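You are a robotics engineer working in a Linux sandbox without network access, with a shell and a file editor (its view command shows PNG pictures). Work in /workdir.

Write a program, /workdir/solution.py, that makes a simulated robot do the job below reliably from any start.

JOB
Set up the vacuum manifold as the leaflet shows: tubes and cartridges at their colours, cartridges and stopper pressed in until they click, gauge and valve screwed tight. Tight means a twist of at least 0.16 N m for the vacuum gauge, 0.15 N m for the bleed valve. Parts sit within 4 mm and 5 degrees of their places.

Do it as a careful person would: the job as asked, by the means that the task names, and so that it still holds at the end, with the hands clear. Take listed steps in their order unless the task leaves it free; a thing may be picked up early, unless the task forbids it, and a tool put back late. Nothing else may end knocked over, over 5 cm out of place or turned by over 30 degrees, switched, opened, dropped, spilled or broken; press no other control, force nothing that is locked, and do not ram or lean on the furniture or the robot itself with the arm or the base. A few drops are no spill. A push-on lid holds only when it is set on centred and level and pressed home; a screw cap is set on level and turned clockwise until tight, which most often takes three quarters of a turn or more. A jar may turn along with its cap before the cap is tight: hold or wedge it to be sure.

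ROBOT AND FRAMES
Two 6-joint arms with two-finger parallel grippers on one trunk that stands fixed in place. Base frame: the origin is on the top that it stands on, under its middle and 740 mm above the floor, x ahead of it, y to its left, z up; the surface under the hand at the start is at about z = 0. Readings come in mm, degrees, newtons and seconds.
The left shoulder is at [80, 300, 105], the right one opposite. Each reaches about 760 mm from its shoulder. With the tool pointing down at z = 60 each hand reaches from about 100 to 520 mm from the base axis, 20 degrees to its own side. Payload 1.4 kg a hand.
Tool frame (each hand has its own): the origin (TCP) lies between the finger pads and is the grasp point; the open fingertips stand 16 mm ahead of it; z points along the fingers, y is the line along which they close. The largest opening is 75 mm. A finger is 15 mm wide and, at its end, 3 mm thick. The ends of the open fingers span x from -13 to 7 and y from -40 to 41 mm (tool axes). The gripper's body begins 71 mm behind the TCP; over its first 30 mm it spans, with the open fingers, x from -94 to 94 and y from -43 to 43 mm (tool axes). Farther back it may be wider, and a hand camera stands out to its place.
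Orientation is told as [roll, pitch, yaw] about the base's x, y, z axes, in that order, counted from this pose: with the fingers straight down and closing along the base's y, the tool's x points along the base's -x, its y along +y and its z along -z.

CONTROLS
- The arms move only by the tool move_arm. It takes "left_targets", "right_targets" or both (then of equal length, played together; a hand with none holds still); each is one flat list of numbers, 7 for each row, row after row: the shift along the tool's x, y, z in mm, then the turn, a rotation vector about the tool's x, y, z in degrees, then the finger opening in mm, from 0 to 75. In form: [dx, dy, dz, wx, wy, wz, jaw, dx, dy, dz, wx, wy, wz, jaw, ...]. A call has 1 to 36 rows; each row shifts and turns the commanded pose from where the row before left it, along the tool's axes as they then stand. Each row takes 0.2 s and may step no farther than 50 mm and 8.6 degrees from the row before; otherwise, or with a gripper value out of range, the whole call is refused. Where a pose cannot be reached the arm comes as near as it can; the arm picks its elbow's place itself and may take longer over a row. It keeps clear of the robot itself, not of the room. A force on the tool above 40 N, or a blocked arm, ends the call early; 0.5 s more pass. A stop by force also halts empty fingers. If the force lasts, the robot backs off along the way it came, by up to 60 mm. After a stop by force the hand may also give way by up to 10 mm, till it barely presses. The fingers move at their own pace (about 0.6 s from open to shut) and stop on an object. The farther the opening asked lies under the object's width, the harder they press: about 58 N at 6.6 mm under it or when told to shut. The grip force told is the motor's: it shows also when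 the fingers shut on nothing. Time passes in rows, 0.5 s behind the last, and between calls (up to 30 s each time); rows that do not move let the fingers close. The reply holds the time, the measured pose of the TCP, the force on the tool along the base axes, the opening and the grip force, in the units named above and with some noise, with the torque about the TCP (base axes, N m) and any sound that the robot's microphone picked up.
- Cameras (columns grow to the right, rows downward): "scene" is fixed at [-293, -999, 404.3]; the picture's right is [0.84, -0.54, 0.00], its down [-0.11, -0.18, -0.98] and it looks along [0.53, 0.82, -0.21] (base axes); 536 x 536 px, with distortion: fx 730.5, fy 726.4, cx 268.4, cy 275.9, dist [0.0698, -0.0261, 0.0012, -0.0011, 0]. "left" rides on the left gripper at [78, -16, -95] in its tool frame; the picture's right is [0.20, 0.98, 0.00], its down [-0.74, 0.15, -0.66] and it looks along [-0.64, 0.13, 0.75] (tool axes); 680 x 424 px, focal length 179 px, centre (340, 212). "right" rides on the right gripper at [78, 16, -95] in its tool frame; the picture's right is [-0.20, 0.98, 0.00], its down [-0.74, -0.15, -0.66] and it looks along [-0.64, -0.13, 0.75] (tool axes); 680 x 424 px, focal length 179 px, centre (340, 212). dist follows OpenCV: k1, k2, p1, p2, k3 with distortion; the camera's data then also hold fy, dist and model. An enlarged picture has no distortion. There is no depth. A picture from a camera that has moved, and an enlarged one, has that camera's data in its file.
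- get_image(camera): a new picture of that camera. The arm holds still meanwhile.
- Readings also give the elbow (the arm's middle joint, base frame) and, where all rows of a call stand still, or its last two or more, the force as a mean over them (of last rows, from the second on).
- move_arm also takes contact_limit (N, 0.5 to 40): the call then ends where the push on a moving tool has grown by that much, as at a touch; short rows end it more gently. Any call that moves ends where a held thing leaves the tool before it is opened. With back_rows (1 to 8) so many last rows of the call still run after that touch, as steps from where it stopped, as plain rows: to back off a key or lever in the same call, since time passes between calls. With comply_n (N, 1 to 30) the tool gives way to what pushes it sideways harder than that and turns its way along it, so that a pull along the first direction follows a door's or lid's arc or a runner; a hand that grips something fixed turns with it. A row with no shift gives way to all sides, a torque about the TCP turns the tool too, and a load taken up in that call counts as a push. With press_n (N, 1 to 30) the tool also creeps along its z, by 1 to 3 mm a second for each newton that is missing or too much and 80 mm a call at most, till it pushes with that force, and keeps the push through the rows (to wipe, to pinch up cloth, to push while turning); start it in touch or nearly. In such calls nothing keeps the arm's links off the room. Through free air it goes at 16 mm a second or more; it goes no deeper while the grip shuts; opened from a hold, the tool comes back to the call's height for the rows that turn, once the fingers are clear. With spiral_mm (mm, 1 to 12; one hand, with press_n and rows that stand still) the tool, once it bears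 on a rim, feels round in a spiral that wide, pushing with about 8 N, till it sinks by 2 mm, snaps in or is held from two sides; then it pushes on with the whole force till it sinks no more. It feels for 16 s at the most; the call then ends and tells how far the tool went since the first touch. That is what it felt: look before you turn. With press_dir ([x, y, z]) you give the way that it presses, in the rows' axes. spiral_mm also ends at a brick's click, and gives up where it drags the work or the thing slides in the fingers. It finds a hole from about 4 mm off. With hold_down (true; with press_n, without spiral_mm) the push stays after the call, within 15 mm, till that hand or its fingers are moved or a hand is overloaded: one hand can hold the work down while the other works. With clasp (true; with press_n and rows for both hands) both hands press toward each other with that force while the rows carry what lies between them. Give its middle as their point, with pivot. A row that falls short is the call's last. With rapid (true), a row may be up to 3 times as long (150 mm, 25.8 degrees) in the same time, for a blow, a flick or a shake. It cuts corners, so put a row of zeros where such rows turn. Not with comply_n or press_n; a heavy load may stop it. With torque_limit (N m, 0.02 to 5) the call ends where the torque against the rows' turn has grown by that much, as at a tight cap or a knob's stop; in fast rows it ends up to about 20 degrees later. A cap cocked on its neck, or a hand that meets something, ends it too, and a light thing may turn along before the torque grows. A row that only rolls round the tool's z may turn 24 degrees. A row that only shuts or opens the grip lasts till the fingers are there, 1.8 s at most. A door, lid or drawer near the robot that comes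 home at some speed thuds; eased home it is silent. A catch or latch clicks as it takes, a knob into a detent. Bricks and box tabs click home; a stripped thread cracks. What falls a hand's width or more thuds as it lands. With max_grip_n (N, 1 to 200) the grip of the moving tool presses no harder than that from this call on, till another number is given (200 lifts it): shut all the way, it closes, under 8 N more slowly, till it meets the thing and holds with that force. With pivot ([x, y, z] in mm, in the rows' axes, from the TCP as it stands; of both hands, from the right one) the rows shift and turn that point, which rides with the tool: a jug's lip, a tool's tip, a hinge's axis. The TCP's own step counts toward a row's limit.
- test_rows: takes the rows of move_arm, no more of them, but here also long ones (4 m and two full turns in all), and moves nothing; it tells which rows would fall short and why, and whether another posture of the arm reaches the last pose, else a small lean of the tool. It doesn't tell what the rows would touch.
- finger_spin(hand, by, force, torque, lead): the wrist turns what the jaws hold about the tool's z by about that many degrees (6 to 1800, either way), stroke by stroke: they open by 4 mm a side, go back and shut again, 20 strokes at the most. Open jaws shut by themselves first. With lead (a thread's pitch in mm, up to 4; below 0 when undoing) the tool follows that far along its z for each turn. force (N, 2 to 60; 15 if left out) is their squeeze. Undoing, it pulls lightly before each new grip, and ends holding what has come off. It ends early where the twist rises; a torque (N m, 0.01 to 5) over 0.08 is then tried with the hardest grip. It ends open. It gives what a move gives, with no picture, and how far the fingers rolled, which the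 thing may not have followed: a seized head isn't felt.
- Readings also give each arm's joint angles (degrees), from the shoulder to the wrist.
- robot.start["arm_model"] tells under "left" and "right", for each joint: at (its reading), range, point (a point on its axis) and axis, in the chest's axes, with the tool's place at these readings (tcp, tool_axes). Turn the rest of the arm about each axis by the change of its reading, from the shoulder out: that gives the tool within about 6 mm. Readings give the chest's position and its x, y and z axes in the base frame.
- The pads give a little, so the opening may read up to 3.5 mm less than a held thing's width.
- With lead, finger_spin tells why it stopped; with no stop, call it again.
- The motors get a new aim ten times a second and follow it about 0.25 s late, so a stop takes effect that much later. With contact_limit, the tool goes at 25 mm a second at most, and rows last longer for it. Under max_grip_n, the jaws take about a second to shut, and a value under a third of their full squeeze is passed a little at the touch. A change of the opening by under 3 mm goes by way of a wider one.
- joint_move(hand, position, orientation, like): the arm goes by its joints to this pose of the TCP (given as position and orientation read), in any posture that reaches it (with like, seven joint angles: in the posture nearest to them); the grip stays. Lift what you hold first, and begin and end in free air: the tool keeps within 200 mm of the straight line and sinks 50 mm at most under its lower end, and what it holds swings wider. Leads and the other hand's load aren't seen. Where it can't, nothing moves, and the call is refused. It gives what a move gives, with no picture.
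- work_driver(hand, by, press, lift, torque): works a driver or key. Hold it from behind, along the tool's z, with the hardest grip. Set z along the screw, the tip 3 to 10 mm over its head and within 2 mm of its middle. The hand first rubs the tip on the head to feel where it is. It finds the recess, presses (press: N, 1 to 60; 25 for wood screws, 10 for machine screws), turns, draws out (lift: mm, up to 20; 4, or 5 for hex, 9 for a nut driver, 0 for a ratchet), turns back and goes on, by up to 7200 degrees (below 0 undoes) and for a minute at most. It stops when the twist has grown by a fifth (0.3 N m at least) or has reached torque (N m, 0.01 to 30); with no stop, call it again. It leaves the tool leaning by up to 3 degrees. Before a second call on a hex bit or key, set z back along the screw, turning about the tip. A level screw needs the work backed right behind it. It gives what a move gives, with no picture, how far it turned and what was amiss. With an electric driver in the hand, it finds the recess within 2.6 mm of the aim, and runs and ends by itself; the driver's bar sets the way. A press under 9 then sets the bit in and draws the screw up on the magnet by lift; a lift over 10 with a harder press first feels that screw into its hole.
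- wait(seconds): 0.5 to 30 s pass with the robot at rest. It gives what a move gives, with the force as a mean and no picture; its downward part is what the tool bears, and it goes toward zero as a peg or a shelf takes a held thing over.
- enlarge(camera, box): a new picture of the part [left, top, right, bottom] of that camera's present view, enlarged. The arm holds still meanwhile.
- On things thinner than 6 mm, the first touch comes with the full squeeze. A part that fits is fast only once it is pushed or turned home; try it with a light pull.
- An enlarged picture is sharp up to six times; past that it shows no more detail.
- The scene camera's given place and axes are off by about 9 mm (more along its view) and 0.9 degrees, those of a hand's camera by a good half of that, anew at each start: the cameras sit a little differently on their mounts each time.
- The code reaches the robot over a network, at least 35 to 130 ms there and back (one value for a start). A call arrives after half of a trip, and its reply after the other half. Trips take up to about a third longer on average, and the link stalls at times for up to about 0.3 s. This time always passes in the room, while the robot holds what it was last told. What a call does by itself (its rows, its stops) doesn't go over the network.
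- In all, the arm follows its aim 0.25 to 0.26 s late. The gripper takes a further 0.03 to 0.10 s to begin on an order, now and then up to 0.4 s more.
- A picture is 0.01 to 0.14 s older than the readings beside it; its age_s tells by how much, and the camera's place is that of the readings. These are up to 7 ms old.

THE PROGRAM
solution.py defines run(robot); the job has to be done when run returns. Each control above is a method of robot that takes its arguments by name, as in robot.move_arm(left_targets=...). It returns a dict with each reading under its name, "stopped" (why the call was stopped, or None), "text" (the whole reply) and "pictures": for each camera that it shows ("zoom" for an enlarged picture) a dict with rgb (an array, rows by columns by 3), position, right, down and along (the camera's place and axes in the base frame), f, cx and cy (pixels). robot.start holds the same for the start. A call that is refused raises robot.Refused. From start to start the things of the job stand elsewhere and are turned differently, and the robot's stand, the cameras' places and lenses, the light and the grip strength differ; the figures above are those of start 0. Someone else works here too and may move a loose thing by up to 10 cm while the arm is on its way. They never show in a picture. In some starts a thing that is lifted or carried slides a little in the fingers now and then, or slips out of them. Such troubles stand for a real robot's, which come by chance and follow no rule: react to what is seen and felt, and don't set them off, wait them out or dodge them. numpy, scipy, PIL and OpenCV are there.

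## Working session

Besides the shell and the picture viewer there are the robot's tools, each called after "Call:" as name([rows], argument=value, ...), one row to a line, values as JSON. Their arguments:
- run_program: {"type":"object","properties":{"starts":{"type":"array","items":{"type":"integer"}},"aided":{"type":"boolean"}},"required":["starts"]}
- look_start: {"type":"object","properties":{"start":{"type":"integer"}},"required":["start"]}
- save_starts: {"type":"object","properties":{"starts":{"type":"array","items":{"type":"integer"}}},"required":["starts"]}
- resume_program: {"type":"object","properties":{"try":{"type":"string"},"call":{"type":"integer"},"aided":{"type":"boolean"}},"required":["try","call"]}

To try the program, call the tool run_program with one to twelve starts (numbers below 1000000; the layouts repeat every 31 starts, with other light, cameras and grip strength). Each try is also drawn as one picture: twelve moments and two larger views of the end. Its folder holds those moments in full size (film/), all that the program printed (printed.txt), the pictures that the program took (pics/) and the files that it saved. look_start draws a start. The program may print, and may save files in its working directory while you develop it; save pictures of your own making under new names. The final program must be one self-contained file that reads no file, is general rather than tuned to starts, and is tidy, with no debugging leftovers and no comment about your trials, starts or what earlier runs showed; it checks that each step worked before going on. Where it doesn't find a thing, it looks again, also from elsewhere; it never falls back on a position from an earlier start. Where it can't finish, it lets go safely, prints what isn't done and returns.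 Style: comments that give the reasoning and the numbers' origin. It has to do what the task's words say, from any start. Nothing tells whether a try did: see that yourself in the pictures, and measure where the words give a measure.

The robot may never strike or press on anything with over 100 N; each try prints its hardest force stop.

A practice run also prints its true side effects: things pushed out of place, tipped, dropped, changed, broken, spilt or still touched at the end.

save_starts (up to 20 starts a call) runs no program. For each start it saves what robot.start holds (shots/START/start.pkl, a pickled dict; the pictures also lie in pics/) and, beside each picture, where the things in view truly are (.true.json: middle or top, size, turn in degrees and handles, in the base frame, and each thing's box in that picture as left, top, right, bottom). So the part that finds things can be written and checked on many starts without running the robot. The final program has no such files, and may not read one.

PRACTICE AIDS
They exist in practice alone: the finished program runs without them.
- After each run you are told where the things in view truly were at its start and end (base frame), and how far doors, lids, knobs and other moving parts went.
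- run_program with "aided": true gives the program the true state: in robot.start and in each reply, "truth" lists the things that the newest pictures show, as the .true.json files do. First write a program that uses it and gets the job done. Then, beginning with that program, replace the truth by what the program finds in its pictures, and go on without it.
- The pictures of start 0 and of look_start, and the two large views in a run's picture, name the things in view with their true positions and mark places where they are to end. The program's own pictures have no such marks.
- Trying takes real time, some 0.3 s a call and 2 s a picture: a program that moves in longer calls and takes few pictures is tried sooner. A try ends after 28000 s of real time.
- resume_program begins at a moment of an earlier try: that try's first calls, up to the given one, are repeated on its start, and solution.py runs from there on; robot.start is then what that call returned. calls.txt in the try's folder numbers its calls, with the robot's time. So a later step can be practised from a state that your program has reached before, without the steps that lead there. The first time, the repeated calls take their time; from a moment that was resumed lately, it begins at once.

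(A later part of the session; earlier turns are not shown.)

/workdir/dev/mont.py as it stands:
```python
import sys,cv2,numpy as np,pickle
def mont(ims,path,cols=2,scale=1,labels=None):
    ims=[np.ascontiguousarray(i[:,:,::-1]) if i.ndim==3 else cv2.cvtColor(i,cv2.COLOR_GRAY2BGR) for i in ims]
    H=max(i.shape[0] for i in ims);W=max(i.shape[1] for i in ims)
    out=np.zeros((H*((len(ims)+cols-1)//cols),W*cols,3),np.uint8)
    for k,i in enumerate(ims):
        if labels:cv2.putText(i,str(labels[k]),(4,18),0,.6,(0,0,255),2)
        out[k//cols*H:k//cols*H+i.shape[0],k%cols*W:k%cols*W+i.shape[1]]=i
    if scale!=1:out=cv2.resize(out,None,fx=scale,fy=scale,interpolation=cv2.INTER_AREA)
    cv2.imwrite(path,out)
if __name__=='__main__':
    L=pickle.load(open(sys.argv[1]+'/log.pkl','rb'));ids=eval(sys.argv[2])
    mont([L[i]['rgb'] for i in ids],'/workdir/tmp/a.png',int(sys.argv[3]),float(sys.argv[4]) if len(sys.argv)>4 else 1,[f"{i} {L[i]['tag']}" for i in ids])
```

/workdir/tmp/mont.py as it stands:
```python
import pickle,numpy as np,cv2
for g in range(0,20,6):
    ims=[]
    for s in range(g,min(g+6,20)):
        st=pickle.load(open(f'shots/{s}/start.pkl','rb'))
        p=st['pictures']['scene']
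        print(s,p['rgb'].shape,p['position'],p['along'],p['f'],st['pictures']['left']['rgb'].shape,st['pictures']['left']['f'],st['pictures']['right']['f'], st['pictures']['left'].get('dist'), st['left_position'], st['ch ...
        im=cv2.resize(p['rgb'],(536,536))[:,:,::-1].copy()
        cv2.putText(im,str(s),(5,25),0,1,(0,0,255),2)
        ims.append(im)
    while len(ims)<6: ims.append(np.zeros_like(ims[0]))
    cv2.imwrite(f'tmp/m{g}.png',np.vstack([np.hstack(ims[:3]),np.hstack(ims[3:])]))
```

```bash
cd /workdir; cat src/g_find.py
```

```text
# ---------------------------------------------------------------------------------------------
# Finding things

LANDMARKS = {"lid": lid_model(), "rack": rack_model(), "stand": stand_model(), "block": block_model(),
             "tank": tank_model()}
# What the job needs besides: (kind, colour) -> model, count.
PARTS = {**{("tube", c): (tube_model(c), 1) for c in COLOURS},
         **{("cartridge", c): (cartridge_model(c), 1) for c in COLOURS},
         ("gauge", None): (gauge_model(), 1), ("valve", None): (valve_model(), 1),
         ("stopcock", None): (stopcock_model(), 5), ("stopper", None): (stopper_model(), 1)}
# Postures from which a hand looks over the table: drawn in and high, the wrist turned to one side
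# or the other so that the camera looks down. Those turned farthest toward a wall come last.
LOOKOUTS = {1: [(-17, -25, 86, 82, 58, 104), (6, -17, 76, 79, 152, -102), (41, -30, 107, 83, 141, -106),
                (30, -20, 92, 82, 54, 95), (-45, -36, 95, 82, 57, 106), (-30, -22, 92, 81, 140, -104),
                (-75, -25, 102, 80, 56, 104)],
            -1: [(-3, -10, 89, 82, 51, 80), (20, -26, 100, 82, 141, -104), (46, -29, 115, 82, 131, -108),
                 (30, -20, 92, 82, 54, 95), (-25, -22, 92, 81, 140, -104), (-56, -23, 96, 83, 56, 107)]}
TILES = [(0, 0, 360, 224), (320, 0, 680, 224), (0, 200, 360, 424), (320, 200, 680, 424)]


def bounds(model, pose):
    points = np.vstack(model.pieces)
    return put(pose, corners(points.min(0), points.max(0)))


def poses_from_marks(model, shot):
    """Upright poses at which most of the model's row of marks meets patches of their paint."""
    spots = np.array([spot for spot, _ in model.marks], float)
    paints = [[paint] if paint else COLOURS for _, paint in model.marks]
    patches = {}
    for paint in {p for options in paints for p in options}:
        uv, area = shot.blobs(paint, 3)
        points = shot.on_plane(uv, spots[0, 2])
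        size = area * (put(inv(shot.cam), points)[:, 2] / shot.f) ** 2
        keep = (size < (70 if paint == "black" else 700)) & (norm(points - shot.cam[:3, 3], axis=1) < 900)
        patches[paint] = points[keep & ~shot.sample(shot.robot, uv)][:80]
    found = [np.vstack([patches[p] for p in options]) for options in paints]
    poses = []
    for i, j in itertools.permutations(range(len(spots)), 2):
        span = spots[j, 0] - spots[i, 0]
        if span > 60:
            ratio = norm(found[j] - found[i][:, None], axis=2) / span
            for a, b in np.argwhere(abs(ratio - 1) < 0.09):
                a, b = found[i][a], found[j][b]
                pose = slide((a + b) / 2) @ turn(Z, heading(b - a)) @ slide(-(spots[i] + spots[j]) / 2)
                misses = vec(*[norm(f - p, axis=1).min(initial=99) for f, p in zip(found, put(pose, spots))])
                if (misses < 9).sum() >= 4:
                    poses.append((np.minimum(misses, 12).sum(), pose))
    distinct = []
    for _, pose in sorted(poses, key=lambda p: p[0]):
        if all(max(distance(pose, other)) > 15 for other in distinct):
            distinct.append(pose)
    return distinct[:4]


def fit_landmark(model, shot, pose, slack):
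    """Fit of a large thing that may be slack mm from where it is expected."""
    scale = shot.f / norm(pose[:3, 3] - shot.cam[:3, 3])
    spread = sigmas(12, 12, 12, 2, 2, 3)
    starts = [pose]
    if slack > 3:
        towards = unit(shot.cam[:3, 3] - pose[:3, 3])
        guesses = [slide(towards * d * slack) @ pose @ turn(Z, a) for d in (0, -0.6, 0.6) for a in (0, -2.5, 2.5)]
        starts = [p for _, p in sorted((shifted(model, shot, g, slack * scale, 3) for g in guesses),
                                       key=lambda t: -t[0])[:3]]
    fit = max((refine(model, [shot], start, start, spread) for start in starts), key=lambda f: f.good)
    if model.contour and fit.count:  # a faint contour is about three times less sure than a sharp edge
        fit.information = fit.information / 9
    return fit


def rest_axes(model, pose):
    """Frame at a lying part's middle, with x along it and z up."""
    middle, axis = put(pose, (0, 0, model.length / 2)), pose[:3, 2]
    return slide(middle) @ turn(Z, heading(axis) if abs(axis[2]) < 0.9 else 0)


def fit_part(model, shot, guesses, slack, loose=1.0, seated=False):
    """Best fit among the guesses of a slim part at rest, with the share of its paints that show."""
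    scale = shot.f / put(inv(shot.cam), guesses[0][:3, 3])[2]
    tries = sorted((shifted(model, shot, g, slack * scale) + (g,) for g in guesses), key=lambda t: -t[0])
    fits = []
    for _, start, guess in tries[:3]:
        middle, eye = put(start, (0, 0, model.length / 2)), shot.cam[:3, 3]
        rise = put(guess, (0, 0, model.length / 2))[2] - middle[2]
        standing = abs(guess[2, 2]) > 0.9
        if not standing or eye[2] - middle[2] > 0.6 * norm(eye - middle):  # back to its height, along the sight line
            start = slide((eye - middle) * rise / (eye - middle)[2]) @ start
        spread = sigmas(5, 5, 0.7, 0.7, 0.7, 10) if standing else sigmas(5, 5, 0.7 * loose, 5, 0.7 * loose, 8)
        prior, axes = start, rest_axes(model, start)
        if seated:  # its hole fixes it better than one picture does
            prior, axes, spread = guess, slide(guess[:3, 3]), sigmas(0.5, 0.5, 1, 0.6, 0.6, 10)
        fit = refine(model, [shot], start, prior, spread, axes, (10, 8, 6, 4, 3, 2, 2))
        fit.paint = float(paint_score(model, shot, fit.pose)) if model.paints else 1.0
        fits.append(fit)
    return max(fits, key=lambda f: f.good + 0.5 * f.paint)


def convincing(fit):
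    return fit.count > 30 and fit.good > 0.55 and fit.paint > 0.5 and fit.good + 0.5 * fit.paint > 1.03


class Finder:
    """Keeps the room's things up to date from the hands' pictures."""

    def __init__(self, arms, room, calibration):
        self.arms, self.room, self.calibration = arms, room, calibration
        self.overview = []  # the wide pictures of the last survey

    # Large things

    def register(self, thing, z):
        thing.landmark = self.calibration.landmark(thing.pose, z)
        thing.pose = self.calibration.places[thing.landmark]

    def recalibrate(self, shots=()):
        """Solves anew. Whatever stands in a landmark moves along with it."""
        errors = self.calibration.solve()
        for thing in self.room.things:
            if thing.landmark is not None:
                self.relocate(thing, self.calibration.places[thing.landmark])
        for shot in shots:
            shot.cam = self.calibration.camera(shot.side, shot.q, shot.read)
        return errors

    def relocate(self, thing, pose):
        motion, thing.pose = pose @ inv(thing.pose), pose
        for other in self.room.things:
            if other.seat is thing and other.landmark is None:
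                self.relocate(other, motion @ other.pose)

    def screen(self, shot, *subjects):
        """Lets all things but the subjects hide what is behind them in a picture."""
        back, middle = inv(shot.cam), vec(0, 0, 0)
        for thing in self.room.things:
            uv = shot.project(bounds(thing.model, thing.pose))
            if thing not in subjects and (uv.max(0) > 0).all() and (uv.min(0) < shot.size).all():
                shot.screens += [planes @ inv(back @ thing.pose) for planes in thing.model.solids
                                 if (planes @ (*put(inv(back @ thing.pose), middle), 1)).max() > 2]
        return shot

    def in_view(self, arm, points):
        """The share of the points that the hand's camera has in view, past its own fingers."""
        uv, ahead = arm.pixels(points)
        screens = [hull(piece) for piece in hand_pieces(arm.width)]
        return (ahead & (uv > 0).all(1) & (uv < (680, 424)).all(1)
                & ~hidden(put(inv(arm.tool), points), arm.eye[:3, 3], screens, -1.0)).mean()

    def sight(self, arm, thing, slack):
        """Fits a large thing in a new picture. Returns the picture and the fit, or None."""
        shot = self.screen(arm.zoom(bounds(thing.model, thing.pose), slack + 4), thing)
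        fit = fit_landmark(thing.model, shot, thing.pose, slack)
        self.show(thing.name, thing.model, shot, fit)  #dbg
        enough = fit.count > 0.25 * sum(map(len, thing.model.points))
        return (shot, fit) if enough and fit.good > (0.6 if thing.kind in ("stand", "tank") else 0.75) else None

    def spot_landmarks(self, arm, shots):
        """Looks for the large things that are still missing, and measures the known ones in view."""
        for kind, model in LANDMARKS.items():
            thing = self.room.one(kind)
            if thing is not None:
                near = norm(thing.pose[:2, 3] - arm.tool[:2, 3]) < 560
                seen = near and self.in_view(arm, put(thing.pose, np.vstack(model.points)[::9])) > 0.55
                sightings = sum(s[0] == arm.side for s in self.calibration.sightings)
                seen = seen and self.sight(arm, thing, 28 if sightings < 3 else 14)
                if seen:
                    self.calibration.add(seen[0], thing.landmark, seen[1])
                    self.recalibrate(shots)
            elif kind != "tank":
                rough = [fit_landmark(model, shot, pose, 10) for shot in shots for pose in poses_from_marks(model, shot)]
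                for fit in sorted((f for f in rough if f.good > 0.6), key=lambda f: -f.good)[:2]:
                    thing = Thing(kind, model, fit.pose)
                    seen = self.sight(arm, thing, 4)
                    if seen and seen[1].pose[2, 2] > 0.99 and abs(seen[1].pose[2, 3]) < 28:
                        self.room.things.append(thing)
                        self.register(thing, 0.0)
                        self.calibration.add(seen[0], thing.landmark, seen[1])
                        self.recalibrate(shots)
                        break

    def tank_guesses(self, shots):
        """Places where the pictures agree on a rectangle of faint edges at the height of the tank's rim."""
        step = 2.5
        grid = np.stack(np.meshgrid(np.arange(100, 620, step), np.arange(-500, 900, step), [TANK_TOP],
                                    indexing="ij"), -1)[:, :, 0]
        points = grid.reshape(-1, 3)
        total, views = np.zeros((2, len(points))), np.zeros(len(points))
        known = [put(t.pose, p) for t in self.room.things for p in t.model.pieces]
        for shot in shots:
            uv = shot.project(points)
            seen = np.flatnonzero(shot.inside(uv, 3) & (put(inv(shot.cam), points)[:, 2] > 20)
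                                  & (norm(points - shot.cam[:3, 3], axis=1) < 2.4 * (shot.cam[2, 3] - TANK_TOP)))
            seen = seen[~shot.sample(shot.robot | silhouette(shot, known, 3), uv[seen])]
            maps, (u, v) = shot.edge_maps("rgb", 1, 0.022), np.rint(uv[seen]).astype(int).T
            for k, axis in enumerate((X, Y)):
                along = shot.project(points[seen] + axis) - uv[seen]
                direction = np.rint(np.arctan2(-along[:, 0], along[:, 1]) * 8 / np.pi).astype(int) % 8
                total[k, seen] += maps[direction, v, u]
            views[seen] += 1
            shot.cache.clear()
        evidence = (total / (views + 1)).reshape((2,) + grid.shape[:2]).astype("f")
        # The table shows through the tank.
        floor = self.room.floor[tuple(np.rint((grid[..., :2] - GRID[0, 0]) / CELL).astype(int).T)].T
        floor = cv2.blur(floor.astype("f"), (80, 32)) > 0.6
        guesses = []
        for yaw in range(-114, -65, 2):
            score = 0
            for k, (a, b) in enumerate((((111, 0, 0), (0, 40, 0)), ((0, 51, 0), (100, 0, 0)))):
                for s in (1, -1):
                    spots = put(turn(Z, yaw), s * vec(*a) + np.linspace(-1, 1, 30)[:, None] * b)
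                    kernel = np.zeros((101, 101), "f")
                    np.add.at(kernel, tuple((np.rint(spots[:, :2] / step).astype(int) + 50).T), 1 / 30)
                    score = score + np.sqrt(np.maximum(cv2.filter2D(evidence[k], -1, kernel,
                                                                    borderType=cv2.BORDER_CONSTANT), 0))
            guesses.append(((score * floor).max(), upright(*points[(score * floor).argmax(), :2], 0, yaw)))
        return [pose for _, pose in sorted(guesses, key=lambda g: -g[0])]

    def find_tank(self):
        model, tried = LANDMARKS["tank"], []
        for guess in self.tank_guesses(self.overview):
            if len(tried) == 3 or any(distance(guess, other)[0] < 15 for other in tried):
                continue
            tried.append(guess)
            arm, shots = min(self.arms, key=lambda a: abs(guess[1, 3] - arm_base(a.side)[1])), []
            for _ in range(3):
                self.look_at(arm, put(guess, np.vstack(model.points)[::16]), 300, [s.cam[:3, 3] for s in shots])
                shots.append(self.screen(arm.zoom(bounds(model, guess), 10)))
                self.spot_landmarks(arm, shots[:0])
            self.recalibrate(shots)
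            fit = refine(model, shots, guess, guess, sigmas(6, 6, 0.5, 0.1, 0.1, 3), reaches=(12, 9, 6, 4, 3, 2, 2))
            fits = [fit_landmark(model, shot, fit.pose, 0) for shot in shots]
            for shot, single in zip(shots, fits):  #dbg
                self.show("tank", model, shot, single)  #dbg
            if np.median([f.good for f in fits]) > 0.65:
                tank = Thing("tank", model, fit.pose)
                self.room.things.append(tank)
                self.register(tank, 0.0)
                for shot, single in zip(shots, fits):
                    self.calibration.add(shot, tank.landmark, single)
                self.recalibrate()
                return

    # Looking around

    def look_at(self, arm, points, reach, avoid=(), along=-Z):
        """Takes the camera to about reach mm from the points, with them in view, away from earlier places."""
        middle = points.mean(0)
        r = arm.random.uniform(-1, 1, (6, 4000))
        rays = unit(np.c_[r[0], r[1], -0.45 - 0.6 * abs(r[2])])
        aims = unit(np.c_[1.0 * r[3], -0.68 + 0.33 * r[4], np.ones(4000)])  # above the fingers in the picture
        spins = Rotation.from_rotvec(rays * np.pi * r[5, :, None]) * Rotation.from_rotvec(
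            unit(np.cross(aims, rays)) * np.radians(angle_between(aims, rays))[:, None])
        ranges = reach * arm.random.uniform(0.8, 2.2, 4000)
        cameras = frame(spins.as_matrix(), middle - rays * ranges[:, None])
        q = inverse(arm.side, cameras @ inv(arm.eye))
        score = -ranges / reach - angle_between(rays, along) / 35 - norm((q - arm.q) * JOINT_REACH, axis=1) / 2000
        for place in avoid:
            score += np.minimum(angle_between(place - middle, -rays), 35) / 25
        tools, order = cameras @ inv(arm.eye), np.flatnonzero(margin(q) > 6)
        order = order[arm.lowest(tools[order], arm.width, arm.load) > OVERHEAD + 12]
        order = order[np.argsort(-score[order])][:150]
        if len(order):
            order = order[arm.clearance(tools[order], arm.width, arm.load) > ROOMY + 5]
        screens = [hull(put(inv(arm.eye), piece)) for piece in hand_pieces(arm.width)]
        solids = [planes @ inv(t.pose) for t in self.room.things if t.landmark is not None for planes in t.model.solids]
        for k in order[:40]:
            local = put(inv(cameras[k]), points)
            seen = (abs(local[:, :2]) < local[:, 2:] * (1.8, 1.12)).all(1) & ~hidden(local, np.zeros(3), screens, -3.0)
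            score[k] += 5 * (seen & ~hidden(points, cameras[k, :3, 3], solids, 2.0)).mean()
        for k in sorted(order[:40], key=lambda k: -score[k])[:3]:
            try:
                return arm.travel(q[k])
            except Trouble:
                continue
        raise Trouble("no place to look from")

    def survey(self):
        """Looks over the whole table with both hands. Returns the enlarged pictures."""
        self.overview, tiles = [], []
        for turn_number in range(max(map(len, LOOKOUTS.values()))):
            for arm in self.arms:
                for q in LOOKOUTS[arm.side][turn_number:turn_number + 1]:
                    q = vec(*q)
                    if arm.held is not None or arm.clearance(forward(arm.side, q[None]), 0)[0] < ROOMY:
                        continue
                    arm.jaw = 0.0
                    try:
                        arm.travel(q)
                    except Trouble:
                        continue
                    wide = arm.picture()
                    wide.robot = arm.robot_mask(wide)
                    bare = wide.mask("table") & ~wide.robot
                    shots = [arm.picture(box) for box in TILES if bare[box[1]:box[3], box[0]:box[2]].mean() > 0.06]
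                    for shot in shots:
                        shot.robot = arm.robot_mask(shot)
                    self.spot_landmarks(arm, [wide] + shots)
                    self.overview.append(wide)
                    tiles += shots
                    for shot in shots:
                        shot.cache.clear()
            if turn_number >= 1 and self.calibration.sightings:
                self.recalibrate(self.overview + tiles)
                self.room.chart(self.overview)
        return tiles

    # Small things

    def missing(self):
        return [key for key, (_, count) in PARTS.items() if len(self.room.of_kind(*key)) < count]

    def holes(self, kind):
        """Where parts of a kind can stand before they are used: (fixture, pose, depth)."""
        stand, block = self.room.one("stand"), self.room.one("block")
        if kind in ("tube", "cartridge"):
            return [(stand, stand.pose @ slide(x, 24 if kind == "tube" else -24, STAND_FLOOR), STAND_TOP - STAND_FLOOR)
                    for x in STAND_HOLES] if stand else []
        if block is None:
            return []
        if kind in ("gauge", "valve"):
            return [(block, block.pose @ slide(x, y, BLOCK_TOP - 10), 10.0) for x, y in block.model.holes]
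        return [(block, block.pose @ slide(x, y, BLOCK_TOP - 19), 19.0) for (x, y, _), _ in block.model.marks]

    def support(self, point):
        """Height of what lies under a point."""
        for kind, top in (("block", BLOCK_TOP), ("stand", STAND_TOP), ("lid", LID_TOP), ("rack", RACK_TOP)):
            for thing in self.room.of_kind(kind):
                if (abs(put(inv(thing.pose), point))[:2] < thing.model.bulk[0][1][:2]).all():
                    return thing.pose[2, 3] + top
        return 0.0

    def seeds(self, shots):
        """Patches like those of the missing parts that no known thing explains: [paint, place, views]."""
        patches = [PARTS[key][0].patch for key in self.missing()]
        known = [put(t.pose, p) for t in self.room.things if t.kind not in ("block", "stand", "tank")
                 for p in t.model.pieces]
        fixtures = [put(t.pose, t.model.pieces[0]) for t in self.room.things if t.kind in ("block", "stand")]
        seeds = []
        for shot in shots:
            explained, grey = shot.robot | silhouette(shot, known, 3), silhouette(shot, fixtures, 2)
            ground = cv2.blur((shot.mask("table") | grey).astype("f"), (int(shot.f / 6),) * 2)
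            for paint in {patch[0] for patch in patches}:
                for uv, area in zip(*shot.blobs(paint, 8, grey if paint in ("black", "white") else None)):
                    place = shot.on_plane(uv, 10 + self.support(shot.on_plane(uv, 32)))
                    local = put(inv(shot.cam), place)
                    size = area * (local[2] / shot.f) ** 2 * local[2] / norm(local)
                    if (any(p == paint and 0.3 < size / usual < 2 for p, _, usual in patches)
                            and not shot.sample(explained, uv) and shot.sample(ground, uv) > 0.35
                            and norm(local) < 2.2 * shot.cam[2, 3] and self.room.open_at(place)):
                        same = [s for s in seeds if s[0] == paint and norm(s[1] - place) < 17]
                        if same:
                            same[0][1] += (place - same[0][1]) / (same[0][2] + 1)
                            same[0][2] += 1
                        else:
                            seeds.append([paint, place, 1])
            shot.cache.clear()
        return sorted(seeds, key=lambda s: -s[2])

    def identify(self, shot, key, place=None):
        """Seeks a part in a picture: standing in a hole, or lying near the place. Returns it or None."""
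        model, found = PARTS[key][0], []
        for fixture, pose, depth in self.holes(key[0]):
            if shot.sees(put(pose, [(0, 0, model.length * 0.7)]), 10)[0] and (
                    paint_score(model, shot, pose) > 0.3 if model.paints else True):
                found.append((fit_part(model, shot, [pose], 4, seated=True), fixture, depth))
        if place is not None:
            paint, z, _ = model.patch
            uv, area = shot.blobs(paint, 0.15 * (shot.f / 30) ** 2 / 9)
            gaps = norm(shot.on_plane(uv, place[2]) - place, axis=1)
            for k in [k for k in np.argsort(-area) if gaps[k] < 30][:2]:
                guesses = []
                for rest in model.rests:
                    spot = put(rest, (0, 0, z))
                    at = shot.on_plane(uv[k], spot[2] + self.support(shot.on_plane(uv[k], place[2])))
                    yaws = np.arange(0, 360, 12 if abs(rest[2, 2]) < 0.9 else 360)
                    guesses += list(slide(at) @ turn(Z, yaws) @ slide(-spot) @ rest)
                guesses = np.array(guesses)
                if model.paints:
                    guesses = guesses[np.argsort(-paint_score(model, shot, guesses))[:14]]
                found.append((fit_part(model, shot, guesses, 9, loose=2), None, 0.0))
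        for fit, fixture, depth in sorted(found, key=lambda f: -f[0].good - 0.5 * f[0].paint)[:1]:
            self.show(f"{key}", model, shot, fit)  #dbg
            middle = put(fit.pose, (0, 0, model.length / 2))
            if convincing(fit) and all(norm(put(t.pose, (0, 0, model.length / 2)) - middle) > 10
                                       for t in self.room.of_kind(key[0])):
                thing = Thing(key[0], model, fit.pose, key[1])
                thing.seat, thing.depth = fixture, depth
                return thing
        return None

    def inspect(self, place, keys, spread, lying, views=1):
        """Looks closely at a place for the missing parts among keys."""
        free = [a for a in self.arms if a.held is None] or self.arms
        arm, before = min(free, key=lambda a: norm(place - arm_base(a.side))), []
        points = place + corners((-spread, -spread, 0), (spread, spread, 15))
        for _ in range(views):
            if not set(keys) & set(self.missing()):
                return
            # The bands of standing parts show from the front, not from above.
            ray, along = place - (arm.tool @ arm.eye)[:3, 3], -Z if lying else unit(X - Z)
            if before or self.in_view(arm, points) < 1 or norm(ray) > 340 or angle_between(ray, along) > 30:
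                try:
                    self.look_at(arm, points, 220, before, along)
                except Trouble:
                    return
            shot = self.screen(arm.zoom(points, 5))
            before.append(shot.cam[:3, 3])
            for key in keys:
                thing = self.identify(shot, key, place if lying else None) if key in self.missing() else None
                if thing is not None:
                    self.room.things.append(thing)
                    if lying:
                        return

    def find_parts(self, shots, views):
        """Looks into the fixtures' holes, then at each patch that could be a missing part."""
        for kinds, height in ((("tube",), 80), (("cartridge",), 55), (("gauge", "valve"), 30)):
            holes = [pose[:3, 3] + height * Z for _, pose, _ in self.holes(kinds[0])]
            if holes:
                self.inspect(np.mean(holes, 0), [key for key in PARTS if key[0] in kinds], 100, False,
                             views + (kinds[0] == "tube"))
        self.room.chart(self.overview)
        for paint, place, count in self.seeds(shots):
            keys = [key for key in self.missing() if PARTS[key][0].patch[0] == paint]
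            taken = bulk_distance(place[None], np.zeros(1), [b for t in self.room.things if t.kind not in LANDMARKS
                                                             for b in t.bulk()])[0] < 4
            if keys and not taken and min(norm(place - arm_base(a.side)) for a in self.arms) < 740:
                say("seed", paint, place.round(), count)  #dbg
                self.inspect(place, keys[::-1], 60, True, views)

    def find_all(self):
        """Surveys the table until everything is found, each time from more sides."""
        for views in (1, 2, 3):
            tiles = self.survey()
            if self.room.one("tank") is None and self.calibration.sightings:
                self.find_tank()
            self.find_parts(tiles, views)
            self.recalibrate(self.overview)
            self.room.chart(self.overview)
            if not self.missing() and all(self.room.one(kind) for kind in LANDMARKS):
                return
            print("missing", self.missing(), [k for k in LANDMARKS if not self.room.one(k)])  #dbg
            if views == 1 and DEV.get("once"): return  #dbg

    # Things that are being worked with

    def check_large(self, arm, thing, slack=6.0):
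        """Measures a large thing anew from where the hand is. Returns whether it shows there."""
        seen = self.sight(arm, thing, slack)
        if seen:
            shot, fit = seen
            if thing.landmark is None or distance(fit.pose, thing.pose)[0] > 4:
                height = thing.pose[2, 3] if thing.landmark is None else self.calibration.heights[thing.landmark]
                self.relocate(thing, levelled(fit.pose, height))
                self.register(thing, height)
            self.calibration.add(shot, thing.landmark, fit)
            say("   residual", self.recalibrate()[-1].round(1))  #dbg
            self.recalibrate()
        return bool(seen)

    def check(self, arm, thing, slack=6.0):
        """Measures a resting thing anew from where the hand is. Returns whether it is still there."""
        if thing.kind in LANDMARKS:
            return self.check_large(arm, thing, slack)
        if thing.seat is not None:
            self.check_large(arm, thing.seat, slack)
        shot = self.screen(arm.zoom(bounds(thing.model, thing.pose), slack + 6), thing)
        guesses = [thing.pose]
        if thing.seat is None and abs(thing.pose[2, 2]) < 0.8:
            axes = rest_axes(thing.model, thing.pose)
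            guesses += [axes @ turn(Z, a) @ inv(axes) @ thing.pose for a in (-7, 7)]
        fit = fit_part(thing.model, shot, guesses, slack, seated=thing.seat is not None)
        self.show(thing.name, thing.model, shot, fit)  #dbg
        if convincing(fit):
            say("   moved by", fit.pose[:3, 3] - thing.pose[:3, 3], "tilt", angle_between(fit.pose[:3, 2], thing.pose[:3, 2]).round(1))  #dbg
            thing.pose = fit.pose
        return convincing(fit)

    def check_grip(self, arm, shot=None):
        """Measures how the held thing sits in the fingers. Returns whether it shows there."""
        thing, tool, point = arm.held, arm.tool, arm.point
        shot = shot or self.screen(arm.zoom(bounds(thing.model, tool @ arm.grip), 8), thing)
        # The pads fix it along y; it can slide along them and swing between them.
        axes, fits = tool @ slide(point), []
        spread = sigmas(1.5, 0.5, 1.5, 1, 3, 4 if thing.kind in LANDMARKS else 1.5)
        for swings, slips, count in (((0, -2.5, 2.5, -5, 5), (0,), 5),
                                     ((0, -5, 5, -10, 10, -16, 16, -24, 24, -33, 33), (0, 3, -3, -7, -12), 4)):
            guesses = [axes @ turn(Y, a) @ inv(axes) @ tool @ arm.grip @ slide(0, 0, d) for a in swings for d in slips]
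            tries = sorted((shifted(thing.model, shot, g, 8) + (g,) for g in guesses), key=lambda t: -t[0])
            fits += [refine(thing.model, [shot], start, guess, spread, axes, (6, 4, 3, 2, 2))
                     for _, start, guess in tries[:count]]
            best = max(fits, key=lambda f: f.good - 0.003 * sum(distance(f.pose, tool @ arm.grip)))
            if best.good > 0.7:
                break
        self.show("held " + thing.name, thing.model, shot, best)  #dbg
        if best.count > 25 and best.good > 0.5:
            change = log6(slide(-point) @ inv(tool) @ best.pose @ inv(arm.grip) @ slide(point))  #dbg
            say("   grip changed", change[:3], np.degrees(change[3:]), "tip", best.pose[:3, 3] - put(tool, arm.grip[:3, 3]), "sd", np.sqrt(np.diag(np.linalg.inv(best.information)))[:3].round(2).tolist())  #dbg
            arm.grip, thing.pose = inv(tool) @ best.pose, best.pose
        return best.count > 25 and best.good > 0.5

    def take_aim(self, arm, seat, pose):
        """Measures the held part and its hole in one close picture. Returns the pose as it shows there."""
        thing = arm.held
        points = np.vstack([bounds(thing.model, thing.pose), put(pose, corners((-25, -25, 0), (25, 25, 0)))])
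        shot = self.screen(arm.zoom(points, 6), thing, seat)
        self.check_grip(arm, shot)
        shot.screens += [hull(put(inv(shot.cam) @ thing.pose, piece)) for piece in thing.model.pieces]
        fit = refine(seat.model, [shot], seat.pose, seat.pose, sigmas(0.8, 0.8, 0.6, 0.2, 0.2, 0.3),
                     reaches=(6, 4, 3, 2, 2))
        self.show("aim " + seat.name, seat.model, shot, fit)  #dbg
        say("   aim changed", (fit.pose @ inv(seat.pose) @ pose)[:3, 3] - pose[:3, 3])  #dbg
        return fit.pose @ inv(seat.pose) @ pose if fit.good > 0.6 else pose
```

```bash
cd /workdir; cat src/j_job.py src/y_dev.py src/z_dev.py; cat dev/say.py dev/fits.py dev/ed.py dev/dry.py dev/build.py
```

```text
# ---------------------------------------------------------------------------------------------
# The job

class Job:
    def __init__(self, robot):
        self.robot, self.room, self.calibration = robot, Room(), Calibration()
        self.arms = [Arm(robot, name, self.room, self.calibration) for name in ("left", "right")]
        self.arms[0].other, self.arms[1].other = self.arms[1], self.arms[0]
        self.finder = Finder(self.arms, self.room, self.calibration)

    def prepare(self):
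        """Draws the arms in, measures the cameras on their mounts and finds everything."""
        for arm in self.arms:
            arm.jaw = 75.0
            arm.travel(PARK)
            for change in (0, 25, -25):
                if change:
                    arm.travel(PARK + (0, 0, 0, -12, change, change))
                if arm.find_fingers():
                    break
        self.finder.find_all()
        self.choose_asides()

    def choose_asides(self):
        """Each arm waits swung outward, as far as the walls leave it room."""
        for arm in self.arms:
            options = PARK + np.outer((-65, -50, -35, -20, 0), (1, 0, 0, 0, 0, 0))
            gaps = arm.clearance(forward(arm.side, options), 75)
            arm.aside = options[np.minimum(gaps, ROOMY + 10).argmax()]

    def make_way(self, arm):
        """Has the other arm stand aside."""
        if abs(arm.other.posture - arm.other.aside).max() > 5:
            arm.other.travel(arm.other.aside)

    # Where things belong

    def goals(self, thing):
        one = self.room.one
        if thing.kind in ("rack", "lid"):  # the tank stands across the robot's view, its -y to the front
            z, depth = (TANK_FLOOR, TANK_TOP - TANK_FLOOR) if thing.kind == "rack" else (TANK_TOP - LID_LIP, LID_LIP)
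            return [Place(one("tank").pose @ slide(0, 0, z), one("tank"), depth)]
        if thing.kind == "tube":
            # Where the fingers cannot go down into the tank, the tube slides the last bit through the rack.
            pose = one("rack").pose @ slide(PORTS[COLOURS.index(thing.colour)], PORT_Y, RACK_FLOOR)
            return [Place(pose @ slide(0, 0, up), one("rack"), TANK_TOP - TANK_FLOOR - RACK_FLOOR - 8 - up, ANY_SPIN, up / 6)
                    for up in (1.5, 8, 16, 26)]
        lid = one("lid")
        if thing.kind in ("gauge", "valve"):
            x, y = GAUGE_HOLE if thing.kind == "gauge" else VALVE_HOLE
            return [Place(lid.pose @ slide(x, y, LID_TOP - 4), lid, 4.0, ANY_SPIN)]
        if thing.kind == "cartridge":
            x = PORTS[COLOURS.index(thing.colour)]
            return [Place(lid.pose @ slide(x, PORT_Y, LID_TOP + 30 - 8), lid, 8.0, ANY_SPIN)]
        ports = [lid.pose @ slide(x, PORT_Y, LID_TOP - 19) for x in (PORTS[5:] if thing.kind == "stopper" else PORTS[:5])]
        return [Place(pose, lid, 19.0, ANY_SPIN) for pose in ports
                if all(not t.done or norm(t.pose[:3, 3] - pose[:3, 3]) > 10 for t in self.room.of_kind(thing.kind))]

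    def plan(self, thing):
        holes, goals = [] if thing.kind in LANDMARKS else self.finder.holes(thing.kind), self.goals(thing)
        for place in goals:
            place.final = True
        return plan(self.arms, thing, goals, lambda: stopovers(thing, self.room, holes, self.arms[0].random))

    # Taking and leaving

    def pick(self, arm, thing, grip, tool):
        """Takes hold of a thing."""
        self.make_way(arm)
        arm.jaw = grip.opening
        arm.travel(tool @ slide(0, 0, -STANDOFF))
        if not self.finder.check(arm, thing):
            raise Lost(f"the {thing.name} is not where it was")
        tools = resting(thing, thing.pose).poses() @ inv(grip.pose)
        tool = tools[distance(tools, tool)[1].argmin()]
        flipped = thing.kind == "stopcock" and (tool @ grip.pose)[:3, 1] @ thing.pose[:3, 1] < 0
        pose = tool @ grip.pose @ turn(Z, 180 * flipped)
        tool = slide(0, 0, max(0, 1.2 - arm.lowest(tool, grip.opening))) @ tool
        arm.creep([tool @ slide(0, 0, -back) for back in (31, 22, 14, 6, 0)])
        arm.jaws(0, max_grip_n=SQUEEZE.get(thing.kind, 200))
        say("   closed", arm.width, "of", grip.width, "grip", DEV["last"][arm.name + "_grasp_force"])  #dbg
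        if not grip.width - 4.5 < arm.width < grip.width + 2:
            self.leave(arm, grip.opening)
            raise Lost(f"the fingers missed the {thing.name}")
        arm.held, arm.grip, arm.point = thing, inv(tool) @ pose, grip.point

    def leave(self, arm, opening):
        """Lets go and draws the fingers back."""
        arm.held = None
        arm.jaws(opening)
        arm.line(arm.tool @ slide(0, 0, -STANDOFF))

    def lift(self, arm):
        thing = arm.held
        depth, thing.seat, thing.depth, thing.landmark = thing.depth, None, 0.0, None
        arm.line(slide(0, 0, depth + LIFT) @ arm.tool, 10.0)
        self.finder.check_grip(arm)

    def bring(self, arm, grip, place):
        """Takes the held thing to above a place. Returns the pose that it is to have there."""
        thing = arm.held
        actual = Grip((0, 0, 0), grip.width, grip.slant, 0)
        actual.pose, actual.opening = arm.grip, grip.opening
        costs = rate(arm, thing, place, [actual])[0]
        if not np.isfinite(costs.min()):
            costs = rate(arm, thing, place, [grip])[0]
        pose, seat = place.poses()[costs.argmin()], place.seat
        arm.travel(slide(0, 0, place.depth + LIFT) @ pose @ inv(arm.grip))
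        self.finder.check_grip(arm)
        if seat is not None and seat.kind != "tank":
            relative = inv(seat.pose) @ pose
            say("   seat seen", self.finder.check_large(arm, seat, 4))  #dbg
            pose = seat.pose @ relative
        return pose

    def sink(self, arm, pose, top, bottom):
        """Lowers the held thing from one height above its pose to another. Returns whether nothing stopped it."""
        heights = [top - 3.5, top - 7] + list(np.arange(top - 12, bottom, -12))
        for height in [h for h in heights if h > bottom + 1] + [bottom]:
            miss = arm.step(slide(0, 0, height) @ pose @ inv(arm.grip))
            if miss[2] > 2.2:
                return False
        return True

    def lay(self, arm, pose):
        """Sets the held thing down on the table."""
        arm.creep([slide(0, 0, height) @ pose @ inv(arm.grip) for height in (9, 5, 2.5, 0.3)])

    def insert(self, arm, place, pose):
        """Puts the held part's tip into a hole and lowers it by the place's depth."""
        thing = arm.held
        mouth = place.depth if thing.kind != "tube" or not place.final else place.seat.pose[2, 3] + RACK_TOP - pose[2, 3]

        def tool_at(height):
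            return slide(0, 0, height) @ pose @ inv(arm.grip)

        if mouth < place.depth:
            arm.line(tool_at(mouth + 18), 10.0)
        arm.creep([tool_at(mouth + height) for height in (11, 7)])
        pose = self.finder.take_aim(arm, place.seat, pose)
        arm.creep([tool_at(mouth + height) for height in (4.5, 2.5, 1)])
        if not self.sink(arm, pose, mouth, 0):
            say("   BLOCKED")  #dbg
            arm.step(tool_at(mouth + 1))
            arm.press(10, spiral_mm=4)
            say("   spiral", thing.pose[:3, 3] - pose[:3, 3])  #dbg
        return pose

    def ease_in(self, arm, place, pose):
        """Brings the rack or the lid into the tank's mouth, which leaves it only a millimetre or two.

        Its near corner dips in first, well inside; then it is drawn against both walls and levelled.
        """
        signs = np.sign(put(inv(pose), arm_base(arm.side))[:2])
        corner = np.r_[signs * (100, 41), 0]

        def tool_at(inward, depth, lean):
            tilt = turn(X, -signs[1] * 5 * lean, corner) @ turn(Y, signs[0] * 2 * lean, corner)
            return pose @ slide(*(-signs * inward), place.depth - depth) @ tilt @ inv(arm.grip)

        arm.creep([tool_at(5, depth, 1) for depth in (-10, -6, -2)])
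        for args in ((5, 3.5, 1), (-5, 3.5, 1), (-5, 4, 0.5), (-4, 4.5, 0)):
            arm.step(tool_at(*args))
        if arm.held.kind == "lid":
            return arm.step(tool_at(0, place.depth + 2, 0))[2] < 4
        arm.step(tool_at(-2, 11, 0))
        return self.sink(arm, pose, place.depth - 11, 0)

    def carry(self, thing):
        """Takes a thing to its place or a step nearer. Returns whether it is at its place."""
        _, arm, grip, tool, place = self.plan(thing)
        self.pick(arm, thing, grip, tool)
        self.lift(arm)
        pose = self.bring(arm, grip, place)
        if place.seat is None:
            self.lay(arm, pose)
        elif place.seat.kind == "tank":
            if not self.ease_in(arm, place, pose):
                raise Trouble("not in")
        else:
            pose = self.insert(arm, place, pose)
        if DEV.get("stop") == thing.name and place.final:  #dbg
            DEV.update(arm=arm, grip=grip, pose=pose, place=place)  #dbg
            return  #dbg
        self.leave(arm, grip.opening)
        thing.seat, thing.depth, thing.done = place.seat, place.depth, place.final
        if thing.kind in LANDMARKS:
            thing.pose = levelled(thing.pose, pose[2, 3])
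        elif thing.kind == "tube" and place.final:
            thing.pose = self.goals(thing)[0].pose @ slide(0, 0, -1.5)
        elif place.seat is not None:
            thing.pose = pose
        say("   seen", self.finder.check(arm, thing), thing.pose[:3, 3] - pose[:3, 3])  #dbg
        return place.final
import pickle, time, os, sys
np.set_printoptions(precision=1, suppress=True, linewidth=200)
DEV = {"n": 0, "calls": 0, "t0": time.process_time(), "shots": [], "verbose": False}


def say(*a):
    with open("say.txt", "a") as f:
        print(f"[{DEV['calls']}]", *a, file=f)


def _log(self, shot, picture):
    DEV["n"] += 1
    shot.number = DEV["n"]
    os.makedirs("log", exist_ok=True)
    meta = {k: v for k, v in picture.items() if k != "rgb"}
    pickle.dump(dict(meta=meta, side=shot.side, q=shot.q, cam=shot.cam, gains=shot.gains, screens=shot.screens, eye=self.eye, tool=self.tool,
                     width=self.width, other=self.other.q, png=cv2.imencode(".png", picture["rgb"])[1]), open(f"log/{shot.number:04d}.pkl", "wb"))


def _note(self, reply, options):
    DEV["last"] = reply
    with open("moves.pkl", "ab") as f:
        pickle.dump(dict(call=DEV["calls"], side=self.side, command=self.command, read=self.read, q=self.q, force=self.force, torque=self.torque,
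                         options=options, stopped=reply["stopped"], held=self.held and self.held.kind, width=self.width), f)
    if reply["stopped"] or DEV["verbose"] or "reach" in reply["text"]:
        keep = [l for l in reply["text"].split("\n") if not l.startswith(("left_", "right_", "chest", "time", "left joints", "right joints"))]
        e = log6(frame(np.eye(3), -self.command[:3, 3]) @ self.read @ inv(frame(self.command[:3, :3], np.zeros(3))))
        say(f"   [{reply['time']:.0f}s {self.name[0]} {' '.join(k[:5] + str(v) for k, v in options.items() if k != 'press_dir')}] F", self.force, "T", self.torque.round(2).tolist(), "e", e[:3], np.degrees(e[3:]), "w", self.width, " | ".join(keep)[:300])


def _show(self, name, model, shot, fit):
    im = np.ascontiguousarray(shot.rgb[..., ::-1])
    points, uv, normals = outline(model, shot, fit.pose)
    if len(points):
        e, g = snap(shot.layer(model.layer), uv, normals, 2)
        for p, a, b in zip(uv, e, g):
            cv2.circle(im, tuple((p * 16).round().astype(int).tolist()), 14, (0, 255, 0) if abs(a) < 1 and b > model.faint else (0, 0, 255), -1, cv2.LINE_AA, 4)
    text = f"{shot.number} {name} g{fit.good:.2f} n{fit.count} p{getattr(fit, 'paint', 0):.2f}"
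    cv2.putText(im, text, (4, 20), 0, .7, (0, 255, 255), 2)
    os.makedirs("fit", exist_ok=True)
    cv2.imwrite(f"fit/{shot.number:04d}_{''.join(c for c in name if c.isalnum())}.jpg", im)
    say("  fit", text, fit.pose[:3, 3])


Arm.log, Arm.note, Finder.show = _log, _note, _show


class Counted:
    def __init__(self, robot):
        self.robot, self.start, self.Refused = robot, robot.start, robot.Refused

    def __getattr__(self, name):
        def call(**kw):
            DEV["calls"] += 1
            return getattr(self.robot, name)(**kw)
        return call


def dump(job, name):
    robots = [a.robot for a in job.arms]
    job.robot = None
    for a in job.arms:
        a.robot = None
    for s in job.finder.overview:
        s.cache.clear()
    import copyreg, io
    class P(pickle.Pickler):
        def reducer_override(self, o):
            if type(o).__name__ in CLASSES and not isinstance(o, type):
                return (str, (type(o).__name__,), None) if False else (_blank, (type(o).__name__,), o.__dict__)
            return NotImplemented
        def persistent_id(self, o):
            return "blank" if o is _blank else MODELS.get(id(o))
    with open(f"{name}.pkl", "wb") as f:
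        P(f).dump((job, DEV["calls"], DEV["n"]))
    for a, r in zip(job.arms, robots):
        a.robot = job.robot = r
    print(f"CHECKPOINT {name} call {DEV['calls']} cpu {time.process_time() - DEV['t0']:.0f}")


def _blank(name):
    return object.__new__(globals()[name])


CLASSES = ("Job", "Arm", "Finder", "Room", "Thing", "Calibration", "Shot", "Fit", "Model")
MODELS = {**{id(m): f"L{k}" for k, m in LANDMARKS.items()}, **{id(m): f"P{k}" for k, (m, _) in PARTS.items()}}


def load(path):
    table = {"blank": _blank, **{f"L{k}": m for k, m in LANDMARKS.items()}, **{f"P{k}": m for k, (m, _) in PARTS.items()}}
    class U(pickle.Unpickler):
        def persistent_load(self, key):
            return table[key]
    return U(open(path, "rb")).load()
def resume(robot, path):
    job, DEV["calls"], DEV["n"] = load(path)
    job.robot = Counted(robot)
    for a in job.arms:
        a.robot = job.robot
    return job


def go(job, thing):
    for _ in range(3):
        if job.carry(thing) is not False:
            return


def run(robot):
    job = Job(Counted(robot))
    DEV["once"] = True
    try:
        job.prepare()
        dump(job, "found")
        go(job, job.room.one("rack"))
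        for c in COLOURS:
            go(job, job.room.of_kind("tube", c)[0])
        go(job, job.room.one("lid"))
        dump(job, "lid")
    except Trouble as e:
        print("TROUBLE", e)
    finally:
        dump(job, "end")
import sys,re
out=[];last=False
for l in open(f'/workdir/runs/{sys.argv[1]}/say.txt'):
    l=l.rstrip(); n=int(re.match(r'\[(\d+)\]',l).group(1))
    if len(sys.argv)>2 and n<int(sys.argv[2]): continue
    if len(sys.argv)>3 and n>int(sys.argv[3]): break
    if ' step ' in l:
        s=re.sub(r'\s+',' ',l.split('step')[1]).replace('[ ','[').replace(' ]',']')
        if last: out[-1]+=s
        else: out.append(f'[{n}] steps'+s)
        last=True
    else: out.append(re.sub(r' +',' ',l)[:260]); last=False
print('\n'.join(out))
import sys,cv2,glob,numpy as np
run=sys.argv[1]; fs=[]
for a in sys.argv[2:]:
    n,_,key=a.partition(':')
    fs+=[f for f in sorted(glob.glob(f'/workdir/runs/{run}/fit/{int(n):04d}_*')) if key in f.split('/')[-1]]
ims=[cv2.resize(cv2.imread(f),(680,424)) for f in fs]
if len(ims)%2: ims.append(ims[0]*0)
cv2.imwrite('/tmp/w/m.png',np.vstack([np.hstack(ims[i:i+2]) for i in range(0,len(ims),2)]))
import re
def sub(path,a,b,count=1):
    t=open(path).read()
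    assert t.count(a)>=1,(path,a[:60])
    assert count!=1 or t.count(a)==1,('multi',path,a[:60])
    open(path,'w').write(t.replace(a,b))
import sys; sys.path.insert(0,'/workdir/dev')
from off import *
import os,time; os.chdir('/tmp/w')
sol.say=lambda *a: None
def diag(job,t):
    pl=resting(t,t.pose,t.seat,t.depth); out=[]
    for arm in job.arms:
        for g in GRIPS[t.kind]:
            tools=pl.poses()@inv(g.pose); st=stages(tools,pl.depth)
            m=margin(inverse(arm.side,st)).min(0); low=arm.lowest(tools,g.opening)
            gap=arm.clearance(st.reshape(-1,4,4),g.opening,ignore=(t,),alone=True).reshape(5,-1)
            for k in range(len(m)):
                if low[k]>-6: out.append((min((m[k]-3)/2,gap[:,k].min()-1.2,low[k]-.3),arm.name,g.slant,int(pl.spins[k]),round(float(m[k])),gap[:3,k].round().tolist(),round(float(low[k]),1)))
    for o in sorted(out,key=lambda o:-o[0])[:3]: print('      ',o[1:])
def dry(run):
    job=load(run+'/found.pkl')[0]
    for a in job.arms: a.aside=PARK
    if job.room.one('tank') is None: return
    job.choose_asides(); print(run,[a.aside[0] for a in job.arms])
    for kinds in (('rack',),('tube',),('lid',),('gauge','valve'),('stopcock','stopper'),('cartridge',)):
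        for t in [t for t in job.room.things if t.kind in kinds]:
            for hop in range(3):
                t0=time.time()
                try: cost,arm,grip,tool,place=job.plan(t)
                except Trouble as e:
                    print('FAIL',t.name,t.pose[:3,3],t.pose[:3,2].round(2).tolist()); diag(job,t); place=job.goals(t)[0]; cost=None
                if cost is None or cost>6: print(f'{time.time()-t0:.1f}s',cost and round(cost,1),t.name,arm.name,grip.slant,t.pose[:3,3].round(),'->',place.pose[:3,3].round())
                t.pose,t.seat,t.depth=place.pose,place.seat,place.depth
                if place.seat is not None and place.seat.kind in('tank','rack','lid'): t.done=True;break
for r in sys.argv[1:]: dry('/workdir/runs/'+r)
import glob,sys,re
final='final' in sys.argv
out=[]
for f in sorted(glob.glob('/workdir/src/[a-z]_*.py')):
    if final and f.endswith('_dev.py'):continue
    t=open(f).read()
    if final:t=''.join(l for l in t.splitlines(True) if '#dbg' not in l)
    out.append(t.strip('\n')+'\n')
s='\n\n'.join(out)
open('/workdir/dev/sol.py','w').write(s)
if final or 'run' in sys.argv:open('/workdir/solution.py','w').write(s)
```

```bash
cd /workdir; ls start0 start0/pics pics tmp | head -50; cat dev/off.py; ls runs/017_start15; head -30 runs/017_start15/calls.txt | cut -c1-200; ls shots
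```

```text
pics:

start0:
pics

start0/pics:
000_left.json
000_left.png
000_right.json
000_right.png
000_scene.json
000_scene.png

tmp:
a.png
b.png
c.png
cal_008_start0.pkl
cal_008_start10.pkl
cal_008_start41.pkl
kin0.py
lay.py
lid_top.png
m0.png
m12.png
m18.png
m6.png
mont.py
x10.npy
import sys; sys.path.insert(0,'/workdir/dev')
import sol
from sol import *
from mont import mont
import pickle,glob
def getshot(run,n,job=None):
    d=pickle.load(open(f'{run}/log/{n:04d}.pkl','rb'))
    p=dict(d['meta']); p['rgb']=cv2.imdecode(d['png'],1)
    s=Shot(p,d['gains']); s.side,s.q,s.cam,s.screens,s.number=d['side'],d['q'],d['cam'],list(d['screens']),n
    s.d=d
    if job is not None: s.cam=job.calibration.camera(s.side,s.q,s.read)
    return s
def hmap(job,path,extra=None):
    r=job.room
    im=cv2.applyColorMap(np.clip(r.heights*255/200,0,255).astype('u1'),cv2.COLORMAP_JET)
    im[(r.heights==0)&~r.floor]=(40,40,40); im[(r.heights==0)&r.floor]=(200,200,200)
    k=4
    im=cv2.resize(im,None,fx=k,fy=k,interpolation=cv2.INTER_NEAREST)
    def px(p): return (int((p[1]-GRID[0,0,1])/CELL*k),int((p[0]-GRID[0,0,0])/CELL*k))
    for t in r.things:
        for pc in t.model.pieces:
            pts=np.array([px(p) for p in put(t.pose,pc)],'i'); cv2.polylines(im,[cv2.convexHull(pts)],True,(0,120,0),1)
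    for p in extra or []: cv2.circle(im,px(p),4,(255,0,255),-1)
    im=np.ascontiguousarray(im[::-1,::-1]); cv2.imwrite(path,im)
def moves(run):
    out=[]
    with open(f'/workdir/runs/{run}/moves.pkl','rb') as f:
        while True:
            try: out.append(pickle.load(f))
            except EOFError: return out
calls.txt
end.pkl
film
film.png
fit
found.pkl
log
moves.pkl
pics
printed.txt
say.txt
solution.py
1 2.6 s move_arm
2 2.6 s enlarge
3 5.3 s move_arm
4 5.4 s enlarge
5 10.1 s move_arm
6 10.1 s get_image
7 10.2 s enlarge
8 10.3 s enlarge
9 10.4 s enlarge
10 12.2 s enlarge
11 16.6 s move_arm
12 16.6 s get_image
13 16.7 s enlarge
14 16.8 s enlarge
15 16.9 s enlarge
16 24.8 s move_arm
17 25.6 s move_arm
18 25.6 s get_image
19 25.7 s enlarge
20 25.8 s enlarge
21 26.2 s enlarge
22 26.8 s enlarge
23 27.0 s enlarge
24 34.7 s move_arm
25 34.7 s get_image
26 34.8 s enlarge
27 34.9 s enlarge
28 38.2 s move_arm
29 38.2 s get_image
30 38.3 s enlarge
0
1
10
11
12
13
14
15
16
17
18
19
2
3
4
5
6
7
8
9
```

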